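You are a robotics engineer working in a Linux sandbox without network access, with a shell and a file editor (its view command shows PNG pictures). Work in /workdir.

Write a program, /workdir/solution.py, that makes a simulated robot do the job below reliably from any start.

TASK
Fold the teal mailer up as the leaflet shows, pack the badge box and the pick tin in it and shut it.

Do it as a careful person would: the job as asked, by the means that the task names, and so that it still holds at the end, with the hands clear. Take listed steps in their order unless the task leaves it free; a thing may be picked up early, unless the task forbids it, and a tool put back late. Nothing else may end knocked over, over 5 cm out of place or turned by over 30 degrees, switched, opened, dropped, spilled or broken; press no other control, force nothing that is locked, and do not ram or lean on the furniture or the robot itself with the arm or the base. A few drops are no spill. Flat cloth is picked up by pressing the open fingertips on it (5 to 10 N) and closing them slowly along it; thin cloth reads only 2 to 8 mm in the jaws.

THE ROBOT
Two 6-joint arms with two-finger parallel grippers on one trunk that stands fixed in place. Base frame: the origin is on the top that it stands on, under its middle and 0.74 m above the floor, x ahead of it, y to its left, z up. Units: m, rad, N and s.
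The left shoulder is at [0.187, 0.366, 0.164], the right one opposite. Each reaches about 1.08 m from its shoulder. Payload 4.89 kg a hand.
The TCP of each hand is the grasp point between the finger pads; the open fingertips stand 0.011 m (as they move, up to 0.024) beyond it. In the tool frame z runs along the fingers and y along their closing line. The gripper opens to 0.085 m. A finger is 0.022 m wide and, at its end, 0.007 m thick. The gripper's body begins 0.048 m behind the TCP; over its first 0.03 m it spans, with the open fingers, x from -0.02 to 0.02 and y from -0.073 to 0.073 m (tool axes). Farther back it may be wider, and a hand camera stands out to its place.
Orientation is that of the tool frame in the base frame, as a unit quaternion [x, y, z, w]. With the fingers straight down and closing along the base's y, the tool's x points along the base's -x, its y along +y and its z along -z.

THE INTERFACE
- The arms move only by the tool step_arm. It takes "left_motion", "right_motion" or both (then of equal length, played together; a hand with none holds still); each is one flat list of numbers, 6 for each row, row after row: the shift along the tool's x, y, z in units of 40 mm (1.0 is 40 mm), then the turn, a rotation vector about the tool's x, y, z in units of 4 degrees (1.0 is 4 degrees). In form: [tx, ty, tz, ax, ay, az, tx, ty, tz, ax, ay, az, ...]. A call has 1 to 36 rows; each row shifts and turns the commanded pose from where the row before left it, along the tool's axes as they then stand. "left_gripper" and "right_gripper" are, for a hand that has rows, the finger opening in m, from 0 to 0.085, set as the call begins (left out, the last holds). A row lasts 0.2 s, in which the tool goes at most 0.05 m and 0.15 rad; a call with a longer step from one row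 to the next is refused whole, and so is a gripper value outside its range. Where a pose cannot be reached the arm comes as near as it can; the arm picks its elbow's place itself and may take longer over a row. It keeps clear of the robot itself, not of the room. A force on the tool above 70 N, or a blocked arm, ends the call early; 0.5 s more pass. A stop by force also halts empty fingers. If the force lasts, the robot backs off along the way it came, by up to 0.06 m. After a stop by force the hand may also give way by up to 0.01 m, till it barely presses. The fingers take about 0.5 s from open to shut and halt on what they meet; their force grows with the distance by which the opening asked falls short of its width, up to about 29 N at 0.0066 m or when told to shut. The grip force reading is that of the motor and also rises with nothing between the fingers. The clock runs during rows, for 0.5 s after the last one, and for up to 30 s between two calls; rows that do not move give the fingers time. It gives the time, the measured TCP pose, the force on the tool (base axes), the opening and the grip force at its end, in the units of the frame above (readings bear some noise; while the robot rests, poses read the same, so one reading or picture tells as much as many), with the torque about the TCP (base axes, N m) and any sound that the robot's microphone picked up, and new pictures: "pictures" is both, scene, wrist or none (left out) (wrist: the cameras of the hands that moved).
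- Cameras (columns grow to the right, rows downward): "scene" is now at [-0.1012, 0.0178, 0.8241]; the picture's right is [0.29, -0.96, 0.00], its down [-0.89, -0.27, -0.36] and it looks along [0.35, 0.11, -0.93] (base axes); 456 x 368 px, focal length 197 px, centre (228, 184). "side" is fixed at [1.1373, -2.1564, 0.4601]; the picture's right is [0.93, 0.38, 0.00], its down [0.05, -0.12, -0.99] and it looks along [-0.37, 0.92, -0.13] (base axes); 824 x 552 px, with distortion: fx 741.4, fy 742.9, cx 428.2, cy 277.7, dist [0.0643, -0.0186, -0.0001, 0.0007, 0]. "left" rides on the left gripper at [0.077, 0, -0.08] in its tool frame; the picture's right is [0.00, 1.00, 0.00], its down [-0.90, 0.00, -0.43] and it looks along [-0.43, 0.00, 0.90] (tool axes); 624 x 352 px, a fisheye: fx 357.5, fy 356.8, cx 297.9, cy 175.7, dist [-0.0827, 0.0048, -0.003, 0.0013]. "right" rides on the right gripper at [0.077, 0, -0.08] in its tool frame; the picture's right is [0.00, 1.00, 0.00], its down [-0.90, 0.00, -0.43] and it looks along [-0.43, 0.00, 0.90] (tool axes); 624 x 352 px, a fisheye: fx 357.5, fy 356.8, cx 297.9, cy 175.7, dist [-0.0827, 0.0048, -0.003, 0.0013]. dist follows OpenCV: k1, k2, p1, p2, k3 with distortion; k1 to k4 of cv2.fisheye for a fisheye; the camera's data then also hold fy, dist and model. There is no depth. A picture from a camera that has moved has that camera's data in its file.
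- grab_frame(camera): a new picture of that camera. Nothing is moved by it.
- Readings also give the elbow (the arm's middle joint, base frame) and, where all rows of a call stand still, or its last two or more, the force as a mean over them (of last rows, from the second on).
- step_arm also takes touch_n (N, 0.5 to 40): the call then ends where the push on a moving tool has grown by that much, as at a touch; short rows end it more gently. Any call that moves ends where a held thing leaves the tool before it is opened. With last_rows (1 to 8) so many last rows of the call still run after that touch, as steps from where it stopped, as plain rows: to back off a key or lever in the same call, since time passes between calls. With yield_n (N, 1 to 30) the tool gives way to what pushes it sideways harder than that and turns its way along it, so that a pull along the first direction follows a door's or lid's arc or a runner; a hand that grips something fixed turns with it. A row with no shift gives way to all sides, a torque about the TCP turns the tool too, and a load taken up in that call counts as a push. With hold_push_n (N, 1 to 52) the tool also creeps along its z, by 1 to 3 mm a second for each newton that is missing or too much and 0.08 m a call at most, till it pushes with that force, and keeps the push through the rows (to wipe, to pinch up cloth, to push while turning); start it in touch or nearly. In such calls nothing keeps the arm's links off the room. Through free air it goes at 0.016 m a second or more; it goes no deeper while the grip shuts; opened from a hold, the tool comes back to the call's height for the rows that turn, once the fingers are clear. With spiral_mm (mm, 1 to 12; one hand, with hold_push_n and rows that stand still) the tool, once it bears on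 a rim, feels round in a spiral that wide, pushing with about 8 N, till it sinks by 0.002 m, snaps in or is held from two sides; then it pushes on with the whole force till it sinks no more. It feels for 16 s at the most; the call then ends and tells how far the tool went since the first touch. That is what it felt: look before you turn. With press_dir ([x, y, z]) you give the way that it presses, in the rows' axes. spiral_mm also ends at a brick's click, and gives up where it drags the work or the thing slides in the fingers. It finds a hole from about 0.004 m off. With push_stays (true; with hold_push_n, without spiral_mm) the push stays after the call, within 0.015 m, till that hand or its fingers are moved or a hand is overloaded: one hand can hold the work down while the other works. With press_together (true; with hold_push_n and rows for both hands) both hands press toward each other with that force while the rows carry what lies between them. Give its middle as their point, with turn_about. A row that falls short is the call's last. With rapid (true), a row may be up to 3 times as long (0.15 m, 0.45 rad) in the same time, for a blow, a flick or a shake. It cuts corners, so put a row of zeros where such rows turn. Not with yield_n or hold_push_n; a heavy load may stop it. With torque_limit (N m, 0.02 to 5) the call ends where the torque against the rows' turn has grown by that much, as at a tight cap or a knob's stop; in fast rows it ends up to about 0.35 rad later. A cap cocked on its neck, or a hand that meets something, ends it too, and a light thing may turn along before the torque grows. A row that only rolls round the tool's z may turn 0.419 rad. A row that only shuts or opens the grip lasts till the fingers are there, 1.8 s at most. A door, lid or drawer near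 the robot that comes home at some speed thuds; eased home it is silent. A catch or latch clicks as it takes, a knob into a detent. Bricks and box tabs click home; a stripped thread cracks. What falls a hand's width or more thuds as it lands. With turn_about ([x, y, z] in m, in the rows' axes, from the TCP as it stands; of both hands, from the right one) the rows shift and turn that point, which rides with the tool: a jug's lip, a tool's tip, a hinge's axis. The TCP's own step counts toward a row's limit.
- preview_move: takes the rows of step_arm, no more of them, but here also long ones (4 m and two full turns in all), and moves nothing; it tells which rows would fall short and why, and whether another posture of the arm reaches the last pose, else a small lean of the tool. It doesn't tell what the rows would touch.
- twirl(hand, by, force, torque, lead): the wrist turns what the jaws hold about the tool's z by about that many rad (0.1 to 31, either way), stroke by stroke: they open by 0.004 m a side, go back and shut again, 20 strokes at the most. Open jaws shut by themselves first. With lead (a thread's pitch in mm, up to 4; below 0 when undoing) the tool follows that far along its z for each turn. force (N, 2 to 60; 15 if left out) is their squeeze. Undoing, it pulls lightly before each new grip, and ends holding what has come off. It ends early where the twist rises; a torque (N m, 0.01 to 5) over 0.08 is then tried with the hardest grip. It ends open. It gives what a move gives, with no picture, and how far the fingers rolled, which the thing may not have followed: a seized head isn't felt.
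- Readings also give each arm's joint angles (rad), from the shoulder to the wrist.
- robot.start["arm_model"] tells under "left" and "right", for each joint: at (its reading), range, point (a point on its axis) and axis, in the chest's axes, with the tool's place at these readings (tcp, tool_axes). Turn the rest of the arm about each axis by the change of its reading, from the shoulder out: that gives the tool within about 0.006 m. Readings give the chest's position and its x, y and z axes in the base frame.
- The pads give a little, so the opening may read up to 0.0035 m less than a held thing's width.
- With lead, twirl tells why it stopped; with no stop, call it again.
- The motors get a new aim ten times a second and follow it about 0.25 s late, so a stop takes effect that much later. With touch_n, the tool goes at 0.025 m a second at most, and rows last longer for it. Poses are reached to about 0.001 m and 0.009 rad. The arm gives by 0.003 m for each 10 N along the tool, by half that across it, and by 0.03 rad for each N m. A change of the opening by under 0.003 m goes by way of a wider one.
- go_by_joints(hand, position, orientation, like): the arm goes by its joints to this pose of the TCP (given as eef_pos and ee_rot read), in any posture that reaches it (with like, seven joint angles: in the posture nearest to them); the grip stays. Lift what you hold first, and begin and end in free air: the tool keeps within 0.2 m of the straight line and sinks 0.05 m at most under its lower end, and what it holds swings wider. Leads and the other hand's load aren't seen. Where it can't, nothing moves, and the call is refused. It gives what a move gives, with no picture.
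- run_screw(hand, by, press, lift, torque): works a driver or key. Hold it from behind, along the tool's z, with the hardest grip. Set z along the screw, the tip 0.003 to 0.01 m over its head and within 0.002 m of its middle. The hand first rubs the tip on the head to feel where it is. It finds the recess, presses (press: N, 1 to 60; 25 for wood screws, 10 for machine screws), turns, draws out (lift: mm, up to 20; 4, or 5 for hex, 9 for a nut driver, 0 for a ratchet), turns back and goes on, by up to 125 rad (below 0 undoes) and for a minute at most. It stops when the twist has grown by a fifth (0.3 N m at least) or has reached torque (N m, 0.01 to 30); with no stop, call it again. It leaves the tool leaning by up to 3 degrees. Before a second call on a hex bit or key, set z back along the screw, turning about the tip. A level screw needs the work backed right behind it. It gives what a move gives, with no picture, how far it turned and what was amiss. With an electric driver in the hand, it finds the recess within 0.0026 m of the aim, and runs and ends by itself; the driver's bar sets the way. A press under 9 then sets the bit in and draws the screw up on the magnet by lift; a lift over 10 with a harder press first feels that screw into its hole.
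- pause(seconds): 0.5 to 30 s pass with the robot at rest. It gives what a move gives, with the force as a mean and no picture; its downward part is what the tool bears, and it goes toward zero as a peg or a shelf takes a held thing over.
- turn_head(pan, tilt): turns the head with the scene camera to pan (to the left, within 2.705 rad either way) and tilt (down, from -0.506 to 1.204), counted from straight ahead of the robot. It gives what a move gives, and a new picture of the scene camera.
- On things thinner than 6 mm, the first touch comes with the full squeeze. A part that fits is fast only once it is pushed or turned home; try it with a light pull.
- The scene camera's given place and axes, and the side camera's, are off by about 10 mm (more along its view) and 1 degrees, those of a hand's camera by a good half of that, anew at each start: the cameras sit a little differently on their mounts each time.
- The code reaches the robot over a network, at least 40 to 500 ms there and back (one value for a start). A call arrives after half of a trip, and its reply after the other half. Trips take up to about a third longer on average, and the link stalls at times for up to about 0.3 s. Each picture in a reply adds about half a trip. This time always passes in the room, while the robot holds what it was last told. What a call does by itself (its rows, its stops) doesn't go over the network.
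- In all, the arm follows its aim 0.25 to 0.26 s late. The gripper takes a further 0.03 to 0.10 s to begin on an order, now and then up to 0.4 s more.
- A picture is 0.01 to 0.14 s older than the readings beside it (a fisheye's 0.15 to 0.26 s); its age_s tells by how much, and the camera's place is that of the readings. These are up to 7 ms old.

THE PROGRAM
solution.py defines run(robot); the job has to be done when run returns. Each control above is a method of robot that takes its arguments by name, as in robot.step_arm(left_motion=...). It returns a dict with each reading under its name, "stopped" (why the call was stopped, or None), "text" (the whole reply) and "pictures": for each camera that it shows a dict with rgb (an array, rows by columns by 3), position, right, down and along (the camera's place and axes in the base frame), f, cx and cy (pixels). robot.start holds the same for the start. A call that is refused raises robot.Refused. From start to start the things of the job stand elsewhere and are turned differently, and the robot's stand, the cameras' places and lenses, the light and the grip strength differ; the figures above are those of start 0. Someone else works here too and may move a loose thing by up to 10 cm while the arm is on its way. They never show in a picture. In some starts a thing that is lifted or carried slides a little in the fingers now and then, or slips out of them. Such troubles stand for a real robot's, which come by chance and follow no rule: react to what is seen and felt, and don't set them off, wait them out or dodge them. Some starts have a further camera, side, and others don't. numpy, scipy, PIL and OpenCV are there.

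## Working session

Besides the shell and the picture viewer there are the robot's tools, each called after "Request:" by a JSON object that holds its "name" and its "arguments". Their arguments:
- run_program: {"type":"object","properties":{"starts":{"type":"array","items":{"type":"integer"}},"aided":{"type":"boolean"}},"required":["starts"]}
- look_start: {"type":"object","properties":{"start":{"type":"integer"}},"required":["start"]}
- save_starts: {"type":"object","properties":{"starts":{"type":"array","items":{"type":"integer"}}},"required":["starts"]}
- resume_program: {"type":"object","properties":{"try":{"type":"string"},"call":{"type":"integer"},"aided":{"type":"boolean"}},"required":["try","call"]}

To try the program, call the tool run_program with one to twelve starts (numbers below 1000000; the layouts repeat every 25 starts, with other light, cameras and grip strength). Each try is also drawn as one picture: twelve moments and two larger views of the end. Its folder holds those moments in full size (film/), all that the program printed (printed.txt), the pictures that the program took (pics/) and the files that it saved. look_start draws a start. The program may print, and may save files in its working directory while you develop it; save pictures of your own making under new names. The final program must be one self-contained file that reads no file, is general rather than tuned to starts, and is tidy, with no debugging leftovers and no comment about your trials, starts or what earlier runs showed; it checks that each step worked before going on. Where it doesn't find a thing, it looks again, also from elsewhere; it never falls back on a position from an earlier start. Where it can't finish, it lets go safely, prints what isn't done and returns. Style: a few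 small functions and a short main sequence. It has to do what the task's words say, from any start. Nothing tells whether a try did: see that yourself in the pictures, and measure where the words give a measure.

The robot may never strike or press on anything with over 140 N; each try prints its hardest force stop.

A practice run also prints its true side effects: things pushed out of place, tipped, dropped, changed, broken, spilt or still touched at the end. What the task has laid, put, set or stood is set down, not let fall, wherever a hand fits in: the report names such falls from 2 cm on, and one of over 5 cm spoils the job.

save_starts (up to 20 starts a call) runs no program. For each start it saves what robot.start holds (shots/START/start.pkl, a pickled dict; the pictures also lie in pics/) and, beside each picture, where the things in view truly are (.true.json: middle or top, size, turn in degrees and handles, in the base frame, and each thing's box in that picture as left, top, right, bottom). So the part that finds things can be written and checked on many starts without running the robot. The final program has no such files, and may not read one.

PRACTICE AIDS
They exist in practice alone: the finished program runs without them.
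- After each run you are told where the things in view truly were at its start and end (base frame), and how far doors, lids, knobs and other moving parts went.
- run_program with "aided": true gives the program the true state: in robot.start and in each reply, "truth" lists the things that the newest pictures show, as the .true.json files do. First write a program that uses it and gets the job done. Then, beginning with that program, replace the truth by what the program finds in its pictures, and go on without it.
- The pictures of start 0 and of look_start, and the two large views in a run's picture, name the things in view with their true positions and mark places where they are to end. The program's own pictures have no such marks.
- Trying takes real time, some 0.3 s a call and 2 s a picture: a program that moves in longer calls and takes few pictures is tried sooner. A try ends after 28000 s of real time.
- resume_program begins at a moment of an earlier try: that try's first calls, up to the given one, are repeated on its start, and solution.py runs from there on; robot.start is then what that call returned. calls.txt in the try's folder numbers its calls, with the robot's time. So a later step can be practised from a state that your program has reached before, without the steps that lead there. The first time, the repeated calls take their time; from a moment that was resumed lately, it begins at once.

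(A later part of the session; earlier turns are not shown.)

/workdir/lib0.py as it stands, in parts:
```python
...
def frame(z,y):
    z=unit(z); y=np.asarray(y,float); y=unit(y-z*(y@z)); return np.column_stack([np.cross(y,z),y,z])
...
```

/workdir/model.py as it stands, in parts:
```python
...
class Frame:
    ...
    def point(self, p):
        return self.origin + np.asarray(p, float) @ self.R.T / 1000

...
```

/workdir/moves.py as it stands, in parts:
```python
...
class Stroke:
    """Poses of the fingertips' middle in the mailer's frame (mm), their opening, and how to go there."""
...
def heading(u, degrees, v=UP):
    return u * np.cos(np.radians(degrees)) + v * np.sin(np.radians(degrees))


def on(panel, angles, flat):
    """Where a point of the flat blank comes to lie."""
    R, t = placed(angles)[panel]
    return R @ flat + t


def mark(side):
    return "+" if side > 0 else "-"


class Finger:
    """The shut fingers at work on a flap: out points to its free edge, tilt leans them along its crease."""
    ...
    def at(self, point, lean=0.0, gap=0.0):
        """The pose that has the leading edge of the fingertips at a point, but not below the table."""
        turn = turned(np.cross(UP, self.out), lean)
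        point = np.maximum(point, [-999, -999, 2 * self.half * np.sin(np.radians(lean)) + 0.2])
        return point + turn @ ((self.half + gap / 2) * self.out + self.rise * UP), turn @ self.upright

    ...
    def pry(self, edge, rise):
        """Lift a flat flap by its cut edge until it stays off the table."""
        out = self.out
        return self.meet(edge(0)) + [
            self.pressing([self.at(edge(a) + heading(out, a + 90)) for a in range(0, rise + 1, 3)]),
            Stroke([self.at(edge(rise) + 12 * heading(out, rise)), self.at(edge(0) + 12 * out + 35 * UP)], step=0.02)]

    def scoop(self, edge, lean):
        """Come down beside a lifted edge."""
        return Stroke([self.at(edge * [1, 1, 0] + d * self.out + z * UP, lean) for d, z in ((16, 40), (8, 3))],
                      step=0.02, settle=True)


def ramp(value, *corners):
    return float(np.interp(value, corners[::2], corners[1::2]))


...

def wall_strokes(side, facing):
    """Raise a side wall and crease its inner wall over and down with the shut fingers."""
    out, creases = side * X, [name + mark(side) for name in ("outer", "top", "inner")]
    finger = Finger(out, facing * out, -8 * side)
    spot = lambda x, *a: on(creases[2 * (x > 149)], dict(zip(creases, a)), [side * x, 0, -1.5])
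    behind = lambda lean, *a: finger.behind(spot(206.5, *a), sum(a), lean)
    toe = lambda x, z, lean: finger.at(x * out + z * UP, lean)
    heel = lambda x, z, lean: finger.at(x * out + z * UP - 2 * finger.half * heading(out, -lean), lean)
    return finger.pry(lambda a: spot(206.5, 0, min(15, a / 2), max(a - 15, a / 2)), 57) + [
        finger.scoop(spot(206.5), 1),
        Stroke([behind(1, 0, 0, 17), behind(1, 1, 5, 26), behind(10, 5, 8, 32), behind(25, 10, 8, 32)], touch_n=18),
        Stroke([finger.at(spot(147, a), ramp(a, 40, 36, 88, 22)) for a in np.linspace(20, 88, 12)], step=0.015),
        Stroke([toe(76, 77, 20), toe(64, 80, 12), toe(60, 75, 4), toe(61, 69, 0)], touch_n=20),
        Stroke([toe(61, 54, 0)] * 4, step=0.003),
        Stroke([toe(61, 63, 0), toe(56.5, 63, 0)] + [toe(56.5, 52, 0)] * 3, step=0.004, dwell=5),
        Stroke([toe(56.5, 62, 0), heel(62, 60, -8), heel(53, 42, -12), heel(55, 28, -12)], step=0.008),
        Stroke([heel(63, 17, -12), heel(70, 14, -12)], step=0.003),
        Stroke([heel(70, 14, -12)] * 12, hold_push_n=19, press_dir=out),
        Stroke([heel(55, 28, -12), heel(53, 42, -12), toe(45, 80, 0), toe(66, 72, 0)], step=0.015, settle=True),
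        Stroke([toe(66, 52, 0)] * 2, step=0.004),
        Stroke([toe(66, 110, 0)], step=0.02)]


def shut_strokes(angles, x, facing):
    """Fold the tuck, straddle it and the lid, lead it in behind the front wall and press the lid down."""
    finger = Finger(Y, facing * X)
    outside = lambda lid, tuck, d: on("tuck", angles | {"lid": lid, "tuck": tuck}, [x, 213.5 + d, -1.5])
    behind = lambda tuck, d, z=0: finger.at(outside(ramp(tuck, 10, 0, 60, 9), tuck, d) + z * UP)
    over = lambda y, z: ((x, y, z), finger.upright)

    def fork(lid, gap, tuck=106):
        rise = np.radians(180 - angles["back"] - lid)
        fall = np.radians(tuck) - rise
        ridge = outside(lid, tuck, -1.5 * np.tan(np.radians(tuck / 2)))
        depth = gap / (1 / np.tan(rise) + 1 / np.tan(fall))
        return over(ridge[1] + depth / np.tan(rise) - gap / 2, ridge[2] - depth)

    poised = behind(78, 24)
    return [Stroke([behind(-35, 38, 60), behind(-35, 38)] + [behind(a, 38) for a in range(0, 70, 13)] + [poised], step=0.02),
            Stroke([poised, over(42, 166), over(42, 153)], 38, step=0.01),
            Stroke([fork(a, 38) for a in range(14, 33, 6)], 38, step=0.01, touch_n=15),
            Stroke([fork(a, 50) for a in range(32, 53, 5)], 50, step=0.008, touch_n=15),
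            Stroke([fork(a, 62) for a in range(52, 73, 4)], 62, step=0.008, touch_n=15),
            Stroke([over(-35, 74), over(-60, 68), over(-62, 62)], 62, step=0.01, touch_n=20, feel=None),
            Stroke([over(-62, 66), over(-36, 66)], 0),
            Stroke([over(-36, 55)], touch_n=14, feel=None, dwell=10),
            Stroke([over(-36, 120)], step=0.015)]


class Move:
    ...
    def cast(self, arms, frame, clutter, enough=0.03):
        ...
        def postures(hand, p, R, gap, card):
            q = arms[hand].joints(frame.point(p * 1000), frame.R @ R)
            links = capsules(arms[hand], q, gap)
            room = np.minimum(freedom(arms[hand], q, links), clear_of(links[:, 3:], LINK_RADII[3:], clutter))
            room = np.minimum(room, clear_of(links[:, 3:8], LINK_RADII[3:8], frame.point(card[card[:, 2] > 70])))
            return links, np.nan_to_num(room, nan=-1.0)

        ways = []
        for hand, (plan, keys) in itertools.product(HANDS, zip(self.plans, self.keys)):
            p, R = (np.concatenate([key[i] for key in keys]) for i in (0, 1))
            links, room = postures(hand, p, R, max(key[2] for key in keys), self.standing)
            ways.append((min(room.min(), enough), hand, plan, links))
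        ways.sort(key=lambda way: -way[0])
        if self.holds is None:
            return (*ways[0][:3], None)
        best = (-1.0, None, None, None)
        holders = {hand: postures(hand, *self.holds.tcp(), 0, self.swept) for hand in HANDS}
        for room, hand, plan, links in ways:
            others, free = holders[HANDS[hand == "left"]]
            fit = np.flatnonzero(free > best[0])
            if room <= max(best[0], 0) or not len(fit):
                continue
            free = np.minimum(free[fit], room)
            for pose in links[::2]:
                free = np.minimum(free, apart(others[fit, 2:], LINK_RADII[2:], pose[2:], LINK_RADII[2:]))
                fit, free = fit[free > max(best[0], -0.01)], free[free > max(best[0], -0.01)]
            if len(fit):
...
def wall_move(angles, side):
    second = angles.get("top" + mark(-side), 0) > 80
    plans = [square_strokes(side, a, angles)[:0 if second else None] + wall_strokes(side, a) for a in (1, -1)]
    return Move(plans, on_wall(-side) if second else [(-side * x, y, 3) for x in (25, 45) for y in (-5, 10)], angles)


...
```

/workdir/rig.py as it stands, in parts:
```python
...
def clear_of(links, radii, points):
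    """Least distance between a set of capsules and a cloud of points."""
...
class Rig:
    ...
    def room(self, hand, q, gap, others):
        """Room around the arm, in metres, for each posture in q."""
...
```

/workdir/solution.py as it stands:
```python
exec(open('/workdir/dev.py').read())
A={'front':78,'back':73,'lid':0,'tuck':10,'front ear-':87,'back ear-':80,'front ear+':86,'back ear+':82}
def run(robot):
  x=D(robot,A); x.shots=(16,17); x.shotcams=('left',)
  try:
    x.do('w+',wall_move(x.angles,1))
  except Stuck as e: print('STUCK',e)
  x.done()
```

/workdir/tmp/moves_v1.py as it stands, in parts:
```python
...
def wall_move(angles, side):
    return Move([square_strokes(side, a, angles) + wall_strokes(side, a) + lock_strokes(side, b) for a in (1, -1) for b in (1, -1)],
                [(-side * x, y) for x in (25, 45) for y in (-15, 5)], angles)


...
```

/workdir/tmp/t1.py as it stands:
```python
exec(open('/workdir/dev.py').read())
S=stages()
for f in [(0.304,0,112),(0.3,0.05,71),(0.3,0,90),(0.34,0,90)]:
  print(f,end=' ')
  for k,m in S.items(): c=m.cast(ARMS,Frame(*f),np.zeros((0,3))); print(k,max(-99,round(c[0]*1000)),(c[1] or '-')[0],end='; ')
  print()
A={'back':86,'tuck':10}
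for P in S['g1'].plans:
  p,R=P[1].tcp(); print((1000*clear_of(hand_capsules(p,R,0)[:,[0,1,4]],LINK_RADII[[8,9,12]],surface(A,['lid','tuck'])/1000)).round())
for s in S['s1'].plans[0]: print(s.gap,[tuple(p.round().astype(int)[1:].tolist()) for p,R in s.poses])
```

```bash
cd /workdir; python3 - <<'E'
s=open('moves.py').read()
a=s.index('def wall_strokes'); b=s.index('def shut_strokes')
s=s[:a]+'''def wall_strokes(side, facing):
    """Pry up a side wall, raise it, and crease its top over with the shut fingers."""
    out, creases = side * X, [name + mark(side) for name in ("outer", "top", "inner")]
    finger = Finger(out, facing * out, -8 * side)
    spot = lambda x, *a: on(creases[2 * (x > 149)], dict(zip(creases, a)), [side * x, 0, -1.5])
    behind = lambda lean, *a: finger.behind(spot(206.5, *a), sum(a), lean)
    toe = lambda x, z, lean=0: finger.at(x * out + z * UP, lean)
    return finger.pry(lambda a: spot(206.5, 0, min(15, a / 2), max(a - 15, a / 2)), 57) + [
        finger.scoop(spot(206.5), 1),
        Stroke([behind(1, 0, 0, 17), behind(1, 1, 5, 26), behind(10, 5, 8, 32), behind(25, 10, 8, 32)], touch_n=18),
        Stroke([finger.at(spot(147, a), ramp(a, 40, 36, 88, 22)) for a in np.linspace(20, 88, 12)], step=0.015),
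        Stroke([toe(76, 77, 20), toe(66, 79, 12), toe(64, 75, 4), toe(66, 68)], touch_n=25),
        Stroke([toe(70, 62), toe(76, 58), toe(76, 48)], step=0.003, dwell=6),
        Stroke([toe(76, 66), toe(95, 130, 10)], step=0.02)]


def lock_strokes(side, facing):
    """Catch the creased side wall between the fingers, squeeze its tabs over their slots and press them home."""
    out, (y, tilt) = side * X, (24, 34) if facing > 0 else (0, 4)

    def fork(x, z, gap, lean=0, tilt=tilt):
        """The pose that has the outer fingertip at x, z."""
        finger = Finger(out, facing * Y, -side * tilt)
        return finger.at(x * out + y * Y + z * UP - (gap + 6.5) * heading(out, -lean), lean, gap)

    top = lambda z: ((side * 79, -20, z + Finger(out, Y, tilt).rise), fork(0, 0, 0)[1])
    return [Stroke([fork(165, 120, 85, 34), fork(150, 28, 85, 34)], 85, step=0.03),
            Stroke([fork(125, 30, 85, 34), fork(102, 42, 85, 34), fork(85, 46, 85, 34)], 85, step=0.01),
            Stroke([fork(85, 46, 66, 34)] * 2, 66),
            Stroke([fork(85, 46, 48, 34)] * 2, 48),
            Stroke([fork(85, 46, 48, 15), fork(85, 42, 48), fork(85, 30, 48)], 48, touch_n=20),
            Stroke([fork(85, 25, 37)] * 2, 37),
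            Stroke([fork(85, 21, 27)] * 2, 27),
            Stroke([fork(85, 20, 19)] * 2, 19),
            Stroke([fork(85, 20, 12)] * 2, 12),
            Stroke([fork(85, 20, 10)] * 2 + [fork(85, 11, 10)], 0, step=0.003),
            Stroke([fork(85, 9, 10)] * 3, 8),
            Stroke([fork(85, z, 10) for z in (12, 12, 72)], 26, step=0.02),
            Stroke([top(72), top(72), top(52), top(52)], step=0.005),
            Stroke([top(110)], step=0.02)]


'''+s[b:]
s=s.replace("+ wall_strokes(side, a) for a in (1, -1)]","+ wall_strokes(side, a) + lock_strokes(side, b)\n             for a in (1, -1) for b in (-1, 1)]")
s=s.replace("""            room = np.minimum(room, clear_of(links[:, 3:8], LINK_RADII[3:8], frame.point(card[card[:, 2] > 70])))
            return links, np.nan_to_num(room, nan=-1.0)""","""            room = np.minimum(room, clear_of(links[:, 3:8], LINK_RADII[3:8], frame.point(card[card[:, 2] > 70])))
            return links, np.nan_to_num(room, nan=-1.0), q""").replace("""            links, room = postures(hand, p, R, max(key[2] for key in keys), self.standing)
            ways.append((min(room.min(), enough), hand, plan, links))""","""            links, room, q = postures(hand, p, R, max(key[2] for key in keys), self.standing)
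            wraps = np.abs(np.diff(q, axis=0)).max() > np.pi
            ways.append((-1.0 if wraps else min(room.min(), enough), hand, plan, links))""").replace("others, free = holders","others, free, _ = holders")
open('moves.py','w').write(s)
E
sed -i 's/x.shots=(16,17)/x.shots=()/' solution.py; OMP_NUM_THREADS=1 python3 tmp/t1.py | head -4 | grep -o -E "^\([^)]*\)|[Ww]-?1 -?[0-9]+ ." | tr '\n' ' '
```

```text
(0.304, 0, 112) W-1 16 r W1 -99 - w1 -99 - w-1 30 r (0.3, 0.05, 71) W-1 -99 - W1 16 l w1 30 l w-1 -9 l (0.3, 0, 90) W-1 16 r W1 16 l w1 30 l w-1 30 r (0.34, 0, 90) W-1 16 r W1 16 l w1 30 l w-1 30 r 
```

Request:
{"name": "resume_program", "arguments": {"try": "062_start4", "call": 141, "aided": true}}

```text
start 4: the program ran to its end; ended at 352 s after 49 calls; force stops 0; side effects: none; picture: runs/064_start4/film.png
truly, at the start (base frame, m): teal mailer middle [0.301, 0.001, 0.002], turned 112.0 degrees; badge box middle [0.221, -0.269, 0.009], turned -117.0 degrees; teal mailer inside top [0.297, 0.0, 0.003], turned 112.0 degrees; pick tin middle [0.378, 0.355, 0.008], turned -39.0 degrees; teal mailer left inner wall middle [0.369, -0.163, 0.002], turned to 0.0 degrees (shut 90.0, open 0.0); teal mailer left front ear middle [0.415, -0.063, 0.002], turned to -0.0 degrees (shut 90.0, open 0.0); teal mailer left wall top middle [0.357, -0.133, 0.002], turned to 0.0 degrees (shut 90.0, open 0.0); teal mailer left outer wall middle [0.344, -0.103, 0.002], turned to -0.0 degrees (shut 90.0, open 0.0); teal mailer left back ear middle [0.266, -0.124, 0.002], turned to 0.0 degrees (shut 90.0, open 0.0); teal mailer front wall middle [0.377, 0.033, 0.002], turned to 0.0 degrees (shut 90.0, open 0.0)
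truly, at the end (base frame, m): teal mailer middle [0.31, 0.047, 0.002], turned 71.0 degrees; badge box middle [0.221, -0.269, 0.009], turned -117.0 degrees; teal mailer inside top [0.306, 0.049, 0.003], turned 71.0 degrees; pick tin middle [0.378, 0.355, 0.008], turned -39.0 degrees; teal mailer left back ear middle [0.247, -0.02, 0.035], turned to 79.9 degrees (shut 90.0, open 0.0); teal mailer left front ear middle [0.314, -0.04, 0.031], turned to 86.5 degrees (shut 90.0, open 0.0); teal mailer left outer wall middle [0.274, -0.06, 0.002], turned to 0.7 degrees (shut 90.0, open 0.0); teal mailer right inner wall middle [0.34, 0.138, 0.068], turned to 68.7 degrees (shut 90.0, open 0.0); teal mailer left lid wing middle [0.204, -0.015, 0.108], turned to -1.3 degrees (shut 90.0, open 0.0); teal mailer back wall middle [0.253, 0.067, 0.03], turned to 74.9 degrees (shut 90.0, open 0.0); teal mailer front wall middle [0.361, 0.03, 0.031], turned to 86.6 degrees (shut 90.0, open 0.0); teal mailer left wall top middle [0.263, -0.091, 0.002], turned to 0.8 degrees (shut 90.0, open 0.0); teal mailer right wall top middle [0.348, 0.162, 0.051], turned to 32.8 degrees (shut 90.0, open 0.0); teal mailer right front ear middle [0.366, 0.115, 0.031], turned to 86.1 degrees (shut 90.0, open 0.0); teal mailer lid middle [0.234, 0.073, 0.108], turned to 1.1 degrees (shut 90.0, open 0.0); teal mailer right lid wing middle [0.264, 0.162, 0.108], turned to 0.3 degrees (shut 90.0, open 0.0)
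truly, parts that move: teal mailer left inner wall turns from 90 (shut) to 0 (open) degrees: 0 at the start, 0 to 1 on the way, 1 at the end; teal mailer left front ear turns from 90 (shut) to 0 (open) degrees: -0 at the start, -0 to 86.6 on the way, 86.5 at the end; teal mailer left wall top turns from 90 (shut) to 0 (open) degrees: 0 at the start, 0 to 0.9 on the way, 0.8 at the end; teal mailer left outer wall turns from 90 (shut) to 0 (open) degrees: -0 at the start, -0 to 0.9 on the way, 0.7 at the end; teal mailer left back ear turns from 90 (shut) to 0 (open) degrees: 0 at the start, 0 to 79.9 on the way, 79.9 at the end; teal mailer front wall turns from 90 (shut) to 0 (open) degrees: 0 at the start, 0 to 92.2 on the way, 86.6 at the end; teal mailer right front ear turns from 90 (shut) to 0 (open) degrees: 86.1 at the start, 86 to 94.8 on the way, 86.1 at the end; teal mailer back wall turns from 90 (shut) to 0 (open) degrees: 74.4 at the start, 72.5 to 74.9 on the way, 74.9 at the end
M (0.309 0.046) 71.3 B=74 eB+=82 eB-=80 F=78 eF+=86 eF-=87 tuck=10 t=265
== w+ 30 left 1 ('(-45 10 6)', '(-0.29 0.00)')
H r (-45 10 5) g0 F(-6 3 42)  
0 l (44 106 244) g0 F(-0 -1 0) B=72 tuck=12 w-=-1 
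1 l (59 -74 45) g0 F(-0 0 1)  
2 l (60 -60 45) g0 F(0 -0 -1) F=92 
3 l (59 -91 95) g0 F(0 0 0) F=88 
4 l (224 -0 5) g0 F(-0 1 -1)  
5 l (221 -0 1) g0 F(-1 -1 -0)  
6 l! (218 1 1) g0 F(1 0 -0)  
7 l (218 0 2) g0 F(14 -0 0)  
8 l (187 -0 53) g0 F(4 2 4) i+=51 t+=11 
9 l (229 -0 36) g0 F(0 -0 -0) i+=21 t+=-1 
10 l (225 0 4) g0 F(-0 0 -0)  
11 l (190 -0 38) g0 F(1 -1 0) i+=36 o+=9 t+=7 
12 l (97 -1 63) g0 F(1 -1 -0) eB+=89 eF+=89 i+=22 o+=88 t+=2 
13 l (76 -0 72) g0 F(-1 0 4) i+=66 t+=14 
14 l (87 -1 63) g0 F(3 6 38) eB+=86 i+=41 o+=74 t+=65 
15 l (105 2 127) g0 F(0 -0 -0) eB+=82 t+=36 
16 l (116 24 56) g85 F(-0 0 1) eF+=86 o+=45 
17 l (53 24 75) g85 F(2 -0 -0) eB+=92 eF+=90 o+=90 
18 l (61 24 69) g66 F(1 -0 -0) eB+=90 
19 l (69 24 64) g49 F(1 -1 0) i+=44 
20 l (61 24 36) g49 F(3 -0 3) eB+=96 eF+=92 i+=73 t+=57 
21 l (67 24 31) g38 F(3 -0 5) eF+=95 i+=89 t+=54 
22 l (71 24 30) g30 F(2 2 10) eB+=93 eF+=90 i+=102 t+=50 
23 l (74 24 29) g24 F(-2 0 7) eB+=89 i+=111 
24 l (77 24 28) g19 F(-5 0 8) i+=117 
25 l (81 24 26) g10 F(7 5 32) i+=123 t+=55 
26 l (79 23 21) g13 F(1 0 18) t+=52 
27 l (80 24 77) g26 F(1 -0 0) B=75 eB+=82 eF+=86 i+=71 o+=62 t+=37 (2 -1)-0/0
28 l (78 -20 71) g0 F(-3 7 41) i+=86 o+=53 t+=30 (2 -1)-0/0
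29 l (80 -21 116) g0 F(-0 1 0) i+=69 t+=33 (2 -1)-0/0
M (0.310 0.047) 71.3 B=75 eB+=84 eB-=80 F=87 eF+=86 eF-=86 i+=69 o+=53 t+=33 tuck=12 t=352
real 206 sim 352.0
```

```bash
cd /workdir; wc -l *.py; cat kin.py rig.py model.py
```

```text
   89 dev.py
   53 job.py
   52 kin.py
   28 lab.py
  109 lib0.py
   16 mock.py
   78 model.py
  354 moves.py
   38 rect.py
  220 rig.py
   16 sheet.py
    8 solution.py
   14 tops.py
 1075 total
import numpy as np
from scipy.spatial.transform import Rotation
UP = np.array([0.0, 0.0, 1.0])
def unit(v):
    v = np.asarray(v, float)
    return v / np.linalg.norm(v, axis=-1, keepdims=True)
def dot(a, b):
    return (a * b).sum(-1)
class Arm:
    def __init__(self, model, chest):
        p = np.array(model["point"]) + chest
        axis = np.array(model["axis"])
        self.base = p[0]
        self.flip = np.array([1.0, axis[0][2], 1.0])
        across = unit(axis[1]) * self.flip[1]
        flat = lambda v: np.linalg.norm(v - across * (v @ across))
        self.upper, self.fore = flat(p[3] - p[1]), flat(p[4] - p[3])
        self.offset = (p[5] - p[0]) @ across
        self.link = (p[6] - p[5]) @ unit(axis[5]) * -self.flip[1]
        self.tool = (model["tcp"] + chest - p[5]) @ np.array(model["tool_axes"])[2]
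        self.range = np.array(model["range"])[[0, 1, 3, 4, 5, 6]]
    def joints(self, p, R):
        x, z = R[..., 0] * self.flip, R[..., 2] * self.flip
        w = (p - self.base) * self.flip - self.tool * z
        with np.errstate(invalid="ignore"):
            pan = np.arctan2(w[..., 1], w[..., 0]) - np.arcsin(self.offset / np.hypot(w[..., 0], w[..., 1]))
            f = np.stack([np.cos(pan), np.sin(pan), 0 * pan], -1)
            n = np.cross(UP, f)
            u = unit(np.cross(z, n))
            a, b = dot(w - self.link * u, f), (w - self.link * u)[..., 2]
            elbow = np.arccos((a * a + b * b - self.upper ** 2 - self.fore ** 2) / (2 * self.upper * self.fore))
        lift = np.arctan2(a, b) - np.arctan2(self.fore * np.sin(elbow), self.upper + self.fore * np.cos(elbow))
        pitch = np.arctan2(-u[..., 2], dot(u, f))
        roll = np.arctan2(-dot(x, np.cross(z, u)), -dot(x, u))
        return np.stack([pan, lift, elbow, lift + elbow - pitch, np.arccos(dot(z, n)), roll], -1)
    def chain(self, q):
        c = lambda a: np.cos(a)[..., None]
        s = lambda a: np.sin(a)[..., None]
        pan, lift, elbow, wrist, swing, roll = np.moveaxis(q, -1, 0)
        f = np.stack([np.cos(pan), np.sin(pan), 0 * pan], -1)
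        n = np.cross(UP, f)
        pitch = lift + elbow - wrist
        u = f * c(pitch) - UP * s(pitch)
        z = -(f * s(pitch) + UP * c(pitch)) * s(swing) + n * c(swing)
        x = -u * c(roll) - np.cross(z, u) * s(roll)
        e = self.upper * (f * s(lift) + UP * c(lift))
        w1 = e + self.fore * (f * s(lift + elbow) + UP * c(lift + elbow))
        w2 = w1 + self.offset * n
        w3 = w2 + self.link * u
        pts = np.stack([0 * n, self.offset * n, e + self.offset * n, e, w1, w2, w3, w3 + self.tool * z], -2)
        x, z = x * self.flip, z * self.flip
        return self.base + pts * self.flip, np.stack([x, np.cross(z, x), z], -1)
HANDS = ("left", "right")
LINK_RADII = np.array([70, 65, 58, 63, 48, 51, 51, 45, 40, 20, 12, 12, 25]) / 1000
POST = np.array([[[0, 0, 0], [0, 0, 0.22]], [[0, 0, 0.22], [-0.1, 0, 0.8]],
                 [[0, 0, 0.08], [0.05, 0, 0.08]], [[-0.1, 0, 0.78], [-0.1, 0, 0.84]]], float)
POST_RADII = np.array([0.045, 0.032, 0.032, 0.11])
JOINT_PACE = np.array([3.0, 3.0, 2.5, 1.5, 1.2, 1.0])
JOINT_SPREAD = np.array([0.4, 0.25, 0.3, 0.4, 0.2, 0.6])
GIVE = 0.0003
ASIDE = [(0.42, 0.42, 0.36), (0.4, 0.58, 0.27)]


class Stuck(Exception):
    """A step cannot be carried out as planned."""


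def reach(gap):
    """How far the fingertips stand beyond the TCP at an opening."""
    return np.sqrt(0.0575 ** 2 - (gap / 2 - 0.0055) ** 2) - 0.033


def hand_capsules(p, R, gap):
    """End points of the capsules that enclose the gripper's body, knuckles, fingers and camera."""
    wide, tip = 0.043 + 0.14 * gap, gap / 2 + 0.002
    ends = [[(0, 0, -0.16), (0, 0, -0.09)], [(0, -wide, -0.068), (0, wide, -0.068)],
            [(0, -tip, 0.005), (0, -wide, -0.06)], [(0, tip, 0.005), (0, wide, -0.06)],
            [(0.03, 0, -0.12), (0.08, 0, -0.095)]]
    return p[..., None, None, :] + np.einsum("...ij,cej->...cei", R, ends)


def capsules(arm, q, gap):
    """End points of the capsules that enclose an arm, from its column to its hand camera."""
    P, R = arm.chain(q)
    hand = hand_capsules(P[..., 7, :], R, gap)
    line = np.concatenate([P[..., :1, :] * [1, 1, 0], P[..., :7, :], hand[..., 0, :1, :]], -2)
    return np.concatenate([np.stack([line[..., :-1, :], line[..., 1:, :]], -2), hand], -3)


def clear_of(links, radii, points):
    """Least distance between a set of capsules and a cloud of points."""
    if not len(points):
        return np.ones(links.shape[:-3])
    a, d = links[..., 0, :], links[..., 1, :] - links[..., 0, :]
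    along, dd = d @ points.T - dot(d, a)[..., None], dot(d, d)[..., None]
    t = np.clip(along / dd, 0, 1)
    square = dot(points, points) - 2 * a @ points.T + dot(a, a)[..., None] - 2 * t * along + t * t * dd
    return (np.sqrt(np.abs(square.min(-1))) - radii).min(-1)


def apart(a, radii_a, b, radii_b):
    """Least distance between two sets of capsules."""
    p, q = a[..., :, None, 0, :], b[..., None, :, 0, :]
    d, e, r = a[..., :, None, 1, :] - p, b[..., None, :, 1, :] - q, p - q
    dd, ee, de, dr, er = dot(d, d), dot(e, e) + 1e-12, dot(d, e), dot(d, r), dot(e, r)
    s = np.clip((de * er - ee * dr) / (dd * ee - de * de + 1e-12), 0, 1)
    t = np.clip((de * s + er) / ee, 0, 1)
    s = np.clip((de * t - dr) / dd, 0, 1)
    between = np.linalg.norm(r + s[..., None] * d - t[..., None] * e, axis=-1)
    return (between - radii_a[:, None] - radii_b).min((-2, -1))


def freedom(arm, q, links):
    """Room left to the joint limits, the head post and the arm's own lower links, in metres."""
    limits = np.minimum(q - arm.range[:, 0], arm.range[:, 1] - q).min(-1) * 0.2
    bent = (np.sin(q[..., 4]) - 0.3) * 0.2
    post = apart(links[..., 2:, :, :], LINK_RADII[2:], POST, POST_RADII)
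    own = apart(links[..., 6:, :, :], LINK_RADII[6:], links[..., :3, :, :], LINK_RADII[:3])
    return np.nan_to_num(np.min([limits, bent, post, own], 0), nan=-1.0)


class Rig:
    """Both arms: keeps the commanded poses, plans free moves and sends rows."""

    def __init__(self, robot, model):
        self.robot, self.last = robot, robot.start
        chest = np.array(robot.start["chest position"])
        self.arms = {h: Arm(model[h], chest) for h in HANDS}
        self.gap = {h: min(max(robot.start[h + "_finger_gap"], 0.0), 0.085) for h in HANDS}
        self.aim = {h: self.pose(h) for h in HANDS}
        self.things = np.zeros((0, 3))
        self.random = np.random.default_rng(0)

    def pose(self, hand):
        return np.array(self.last[hand + "_eef_pos"]), Rotation.from_quat(self.last[hand + "_ee_rot"]).as_matrix()

    def force(self, hand):
        return np.array(self.last[hand + "_force"])

    def rows(self, hand, way, step, turn):
        p, R = self.aim[hand]
        rows = []
        for q, Q in way:
            twist = Rotation.from_matrix(R.T @ Q).as_rotvec()
            n = max(1, int(np.ceil(max(np.linalg.norm(q - p) / step, np.linalg.norm(twist) / turn))))
            shift, spin = (q - p) / n, Rotation.from_rotvec(twist / n).as_matrix()
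            for _ in range(n):
                row = np.r_[R.T @ shift / 0.04, twist / n / np.radians(4)]
                p, R = p + shift, R @ spin
                rows.append((row, (p, R)))
        return rows

    def follow(self, hand, way, gap=None, step=0.045, turn=0.14, **options):
        """Lead the TCP through poses. Returns why it was stopped, or None."""
        if gap is not None:
            self.gap[hand] = float(gap)
        rows = self.rows(hand, way, step, turn)
        for i in range(0, len(rows), 36):
            part = rows[i:i + 36]
            motion = {hand + "_motion": [float(v) for row, _ in part for v in row], hand + "_gripper": self.gap[hand]}
            self.last = self.robot.step_arm(**motion, **options)
            self.aim[hand] = part[-1][1]
            missed = np.linalg.norm(self.pose(hand)[0] - GIVE * self.force(hand) - self.aim[hand][0]) > 0.02
            if "hold_push_n" in options:
                p, R = self.pose(hand)
                self.aim[hand], missed = (p - GIVE * self.force(hand), R), False
            if self.last["stopped"] or missed:
                self.aim[hand] = self.pose(hand)
                return self.last["stopped"] or "fell short"
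        return None

    def wait(self, hand, rows=2, gap=None, **options):
        return self.follow(hand, [self.aim[hand]] * rows, gap, **options)

    def settle(self, hand, within=0.0008):
        """In free air, take out the difference between the commanded and the measured pose."""
        goal = self.aim[hand]
        for _ in range(2):
            p, R = self.pose(hand)
            if np.linalg.norm(p - goal[0]) < within and np.abs(R - goal[1]).max() < 0.012:
                return
            self.aim[hand] = p, R
            self.follow(hand, [goal])

    def room(self, hand, q, gap, others):
        """Room around the arm, in metres, for each posture in q."""
        arm = self.arms[hand]
        links = capsules(arm, q, gap)
        room = np.minimum(freedom(arm, q, links), apart(links[:, 2:], LINK_RADII[2:], others, LINK_RADII))
        room = np.minimum(room, (links[:, 4:, :, 2].min(-1) - LINK_RADII[4:]).min(-1))
        room = np.minimum(room, clear_of(links[:, 4:], LINK_RADII[4:] + 0.005, self.things))
        return np.nan_to_num(room, nan=-1.0)

    def route(self, hand, poses, gap, others):
        """Postures of a clear way between two poses, found by growing a tree of ways from each; or None."""
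        arm = self.arms[hand]
        ends = np.array([arm.joints(*pose) for pose in poses])
        tight = self.room(hand, ends, gap, others)
        if not np.isfinite(ends).all() or tight[1] < -0.012:
            return None
        length = lambda a, b: np.linalg.norm((b - a) * JOINT_PACE, axis=-1)
        line = lambda a, b: np.linspace(a, b, int(length(a, b) / 0.07) + 2)[1:]

        def clear(a, b):
            q = line(a, b)
            need = np.minimum(0.02, (tight + 0.02 * length(q[:, None], ends)).min(1) - 0.003)
            return all((self.room(hand, q[i::6], gap, others) >= need[i::6]).all() for i in range(min(6, len(q))))

        trees, lifts = [[[q]] for q in ends], (0, 0.05, 0.11, 0.2)
        for i in range(500):
            side, (p, R) = i % 2, poses[i % 2]
            if i < 2 * len(lifts):
                way, q = trees[side][0], arm.joints(p + UP * lifts[i // 2], R)
            else:
                way = trees[side][self.random.integers(len(trees[side]))]
                pull = (ends[1 - side] - way[-1]) * self.random.uniform(0, 0.5)
                q = way[-1] + self.random.uniform(0.1, 1) * (pull + self.random.normal(0, 1, 6) * JOINT_SPREAD)
            if not np.isfinite(q).all() or not clear(way[-1], q):
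                continue
            trees[side].append(way + [q])
            rest = min(trees[1 - side], key=lambda other: length(other[-1], q))
            if clear(q, rest[-1]):
                corners, out = (way + [q] + rest[::-1])[::1 - 2 * side], []
                while len(corners) > 1:
                    skip = next((k for k in range(len(corners) - 1, 1, -1) if clear(corners[0], corners[k])), 1)
                    out.append(line(corners[0], corners[skip]))
                    corners = corners[skip:]
                return np.vstack(out)
        return None

    def sequence(self, stops, at, seen):
        """Moves of one arm at a time that bring both to their last stop, by way of the others if need be."""
        if all(at[hand] == len(stops[hand]) - 1 for hand in HANDS):
            return []
        for back, (hand, other) in itertools.product((1, 2, 3), (HANDS, HANDS[::-1])):
            then = at | {hand: len(stops[hand]) - back}
            if then[hand] <= at[hand] or then in seen:
                continue
            (start, gap), (goal, new_gap) = stops[hand][at[hand]], stops[hand][then[hand]]
            pose, other_gap = stops[other][at[other]]
            others = capsules(self.arms[other], self.arms[other].joints(*pose), other_gap)
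            q = self.route(hand, (start, goal), max(gap, new_gap), others)
            if q is not None:
                seen.append(then)
                rest = self.sequence(stops, then, seen)
                if rest is not None:
                    return [(hand, q, goal, new_gap)] + rest
        return None

    def travel(self, hand, postures, goal, gap):
        P, R = self.arms[hand].chain(postures)
        way, (p, Q) = [], self.aim[hand]
        for i in range(len(P) - 1):
            if np.linalg.norm(P[i + 1, -1] - p) > 0.045 or np.trace(Q.T @ R[i + 1]) < 1 + 2 * np.cos(0.14):
                p, Q = P[i, -1], R[i]
                way.append((p, Q))
        return self.follow(hand, way + [goal], gap)

    def arrange(self, goals):
        """Bring the hands through free air to their goals, each a pose and an opening; one with none goes aside."""
        for _ in range(3):
            stops = {}
            for hand, side in zip(HANDS, (1, -1)):
                now, goal = (self.aim[hand], self.gap[hand]), goals.get(hand)
                aside = [((np.multiply(p, [1, side, 1]), np.diag([-1.0, 1, -1])), now[1]) for p in ASIDE]
                stops[hand] = [now] + aside + [goal] * bool(goal)
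                if np.allclose(np.vstack(now[0]), np.vstack(stops[hand][-1][0])) and now[1] == stops[hand][-1][1]:
                    stops[hand] = [now]
            moves = self.sequence(stops, dict.fromkeys(HANDS, 0), [])
            if moves is not None and not any(self.travel(*move) for move in moves):
                return
        raise Stuck("there is no clear way for the arms")
def mirrored(half):
    return half + [(-x, y) for x, y in reversed(half)]


def arc(x, y, radius, first, last):
    return [(x + radius * np.cos(a), y + radius * np.sin(a)) for a in np.radians(np.linspace(first, last, 5))]


def blank():
    """The flat mailer in mm. For each panel: its parent, a point of its crease, its direction, its outline."""
    panels = {
        "base": (None, None, None, mirrored([(83, -52.5), (83, 52.5)])),
        "front": ("base", (0, -52.5), (0, -1), mirrored(arc(0, -111, 11, 90, 0) + [(80.5, -111), (80.5, -52.5)])),
        "back": ("base", (0, 52.5), (0, 1), mirrored([(80.5, 52.5), (80.5, 111.5)])),
        "lid": ("back", (0, 111.5), (0, 1), mirrored([(72.5, 111.5), (72.5, 213.5)])),
        "tuck": ("lid", (0, 213.5), (0, 1), mirrored([(67.5, 213.5)] + arc(47.5, 246, 20, 0, 90))),
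    }
    ear = [(79.5, 55.5), (124, 55.5), (128, 59.5), (128, 92.5), (103, 107), (79.5, 108.5)]
    sides = {
        "front ear": ("front", 79.5, [(x, -y) for x, y in ear]),
        "back ear": ("back", 79.5, ear),
        "wing": ("lid", 72.4, [(72.4, 114), (84.4, 116.5), (99.4, 126.5), (112.4, 141.5), (122, 157.5),
                               (122, 189.5), (72.4, 205.5)]),
        "outer": ("base", 83, [(83, -53.5), (142.5, -53.5), (142.5, 53.5), (83, 53.5)]),
        "top": ("outer", 142.5, [(142.5, -53.5), (149, -53.5), (149, 53.5), (142.5, 53.5)]),
        "inner": ("top", 149, [(149, -50), (206.5, -46.5), (206.5, 46.5), (149, 50)]),
    }
    for side, mark in ((1, "+"), (-1, "-")):
        for name, (parent, x, outline) in sides.items():
            parent += mark if parent in sides else ""
            panels[name + mark] = (parent, (side * x, 0), (side, 0), [(side * a, b) for a, b in outline])
    return panels


PANELS = blank()
CREASES = [name for name in PANELS if name != "base"]


def turned(axis, degrees):
    return Rotation.from_rotvec(np.multiply(axis, np.radians(degrees))).as_matrix()


def placed(angles):
    """For each panel, the rotation and shift that take its flat mid-plane to its folded place (mm)."""
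    out = {"base": (np.eye(3), 1.5 * UP)}
    for name in CREASES:
        parent, point, (dx, dy), _ = PANELS[name]
        R, t = out[parent]
        fold, point = turned((dy, -dx, 0), angles.get(name, 0.0)), np.array([*point, 0.0])
        out[name] = R @ fold, t + R @ (point - fold @ point)
    return out


class Frame:
    """Where something lies on the table; its own points are in mm."""

    def __init__(self, x, y, yaw):
        self.origin, self.yaw = np.array([x, y, 0.0]), yaw
        self.R = turned(UP, yaw)

    def point(self, p):
        return self.origin + np.asarray(p, float) @ self.R.T / 1000

    def local(self, p):
        return (p - self.origin) @ self.R * 1000


def surface(angles, names=PANELS):
    """Points spread over panels of the folded mailer (mm)."""
    points, places = [], placed(angles)
    for name in names:
        R, t = places[name]
        outline = np.array(PANELS[name][3], np.float32)
        low, high = outline.min(0), outline.max(0)
        grid = itertools.product(*(np.linspace(a, b, int((b - a) / 22) + 2) for a, b in zip(low, high)))
        flat = [p for p in grid if cv2.pointPolygonTest(outline, p, True) > -4]
        points.append(np.array(flat) @ R[:, :2].T + t)
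    return np.vstack(points)
```

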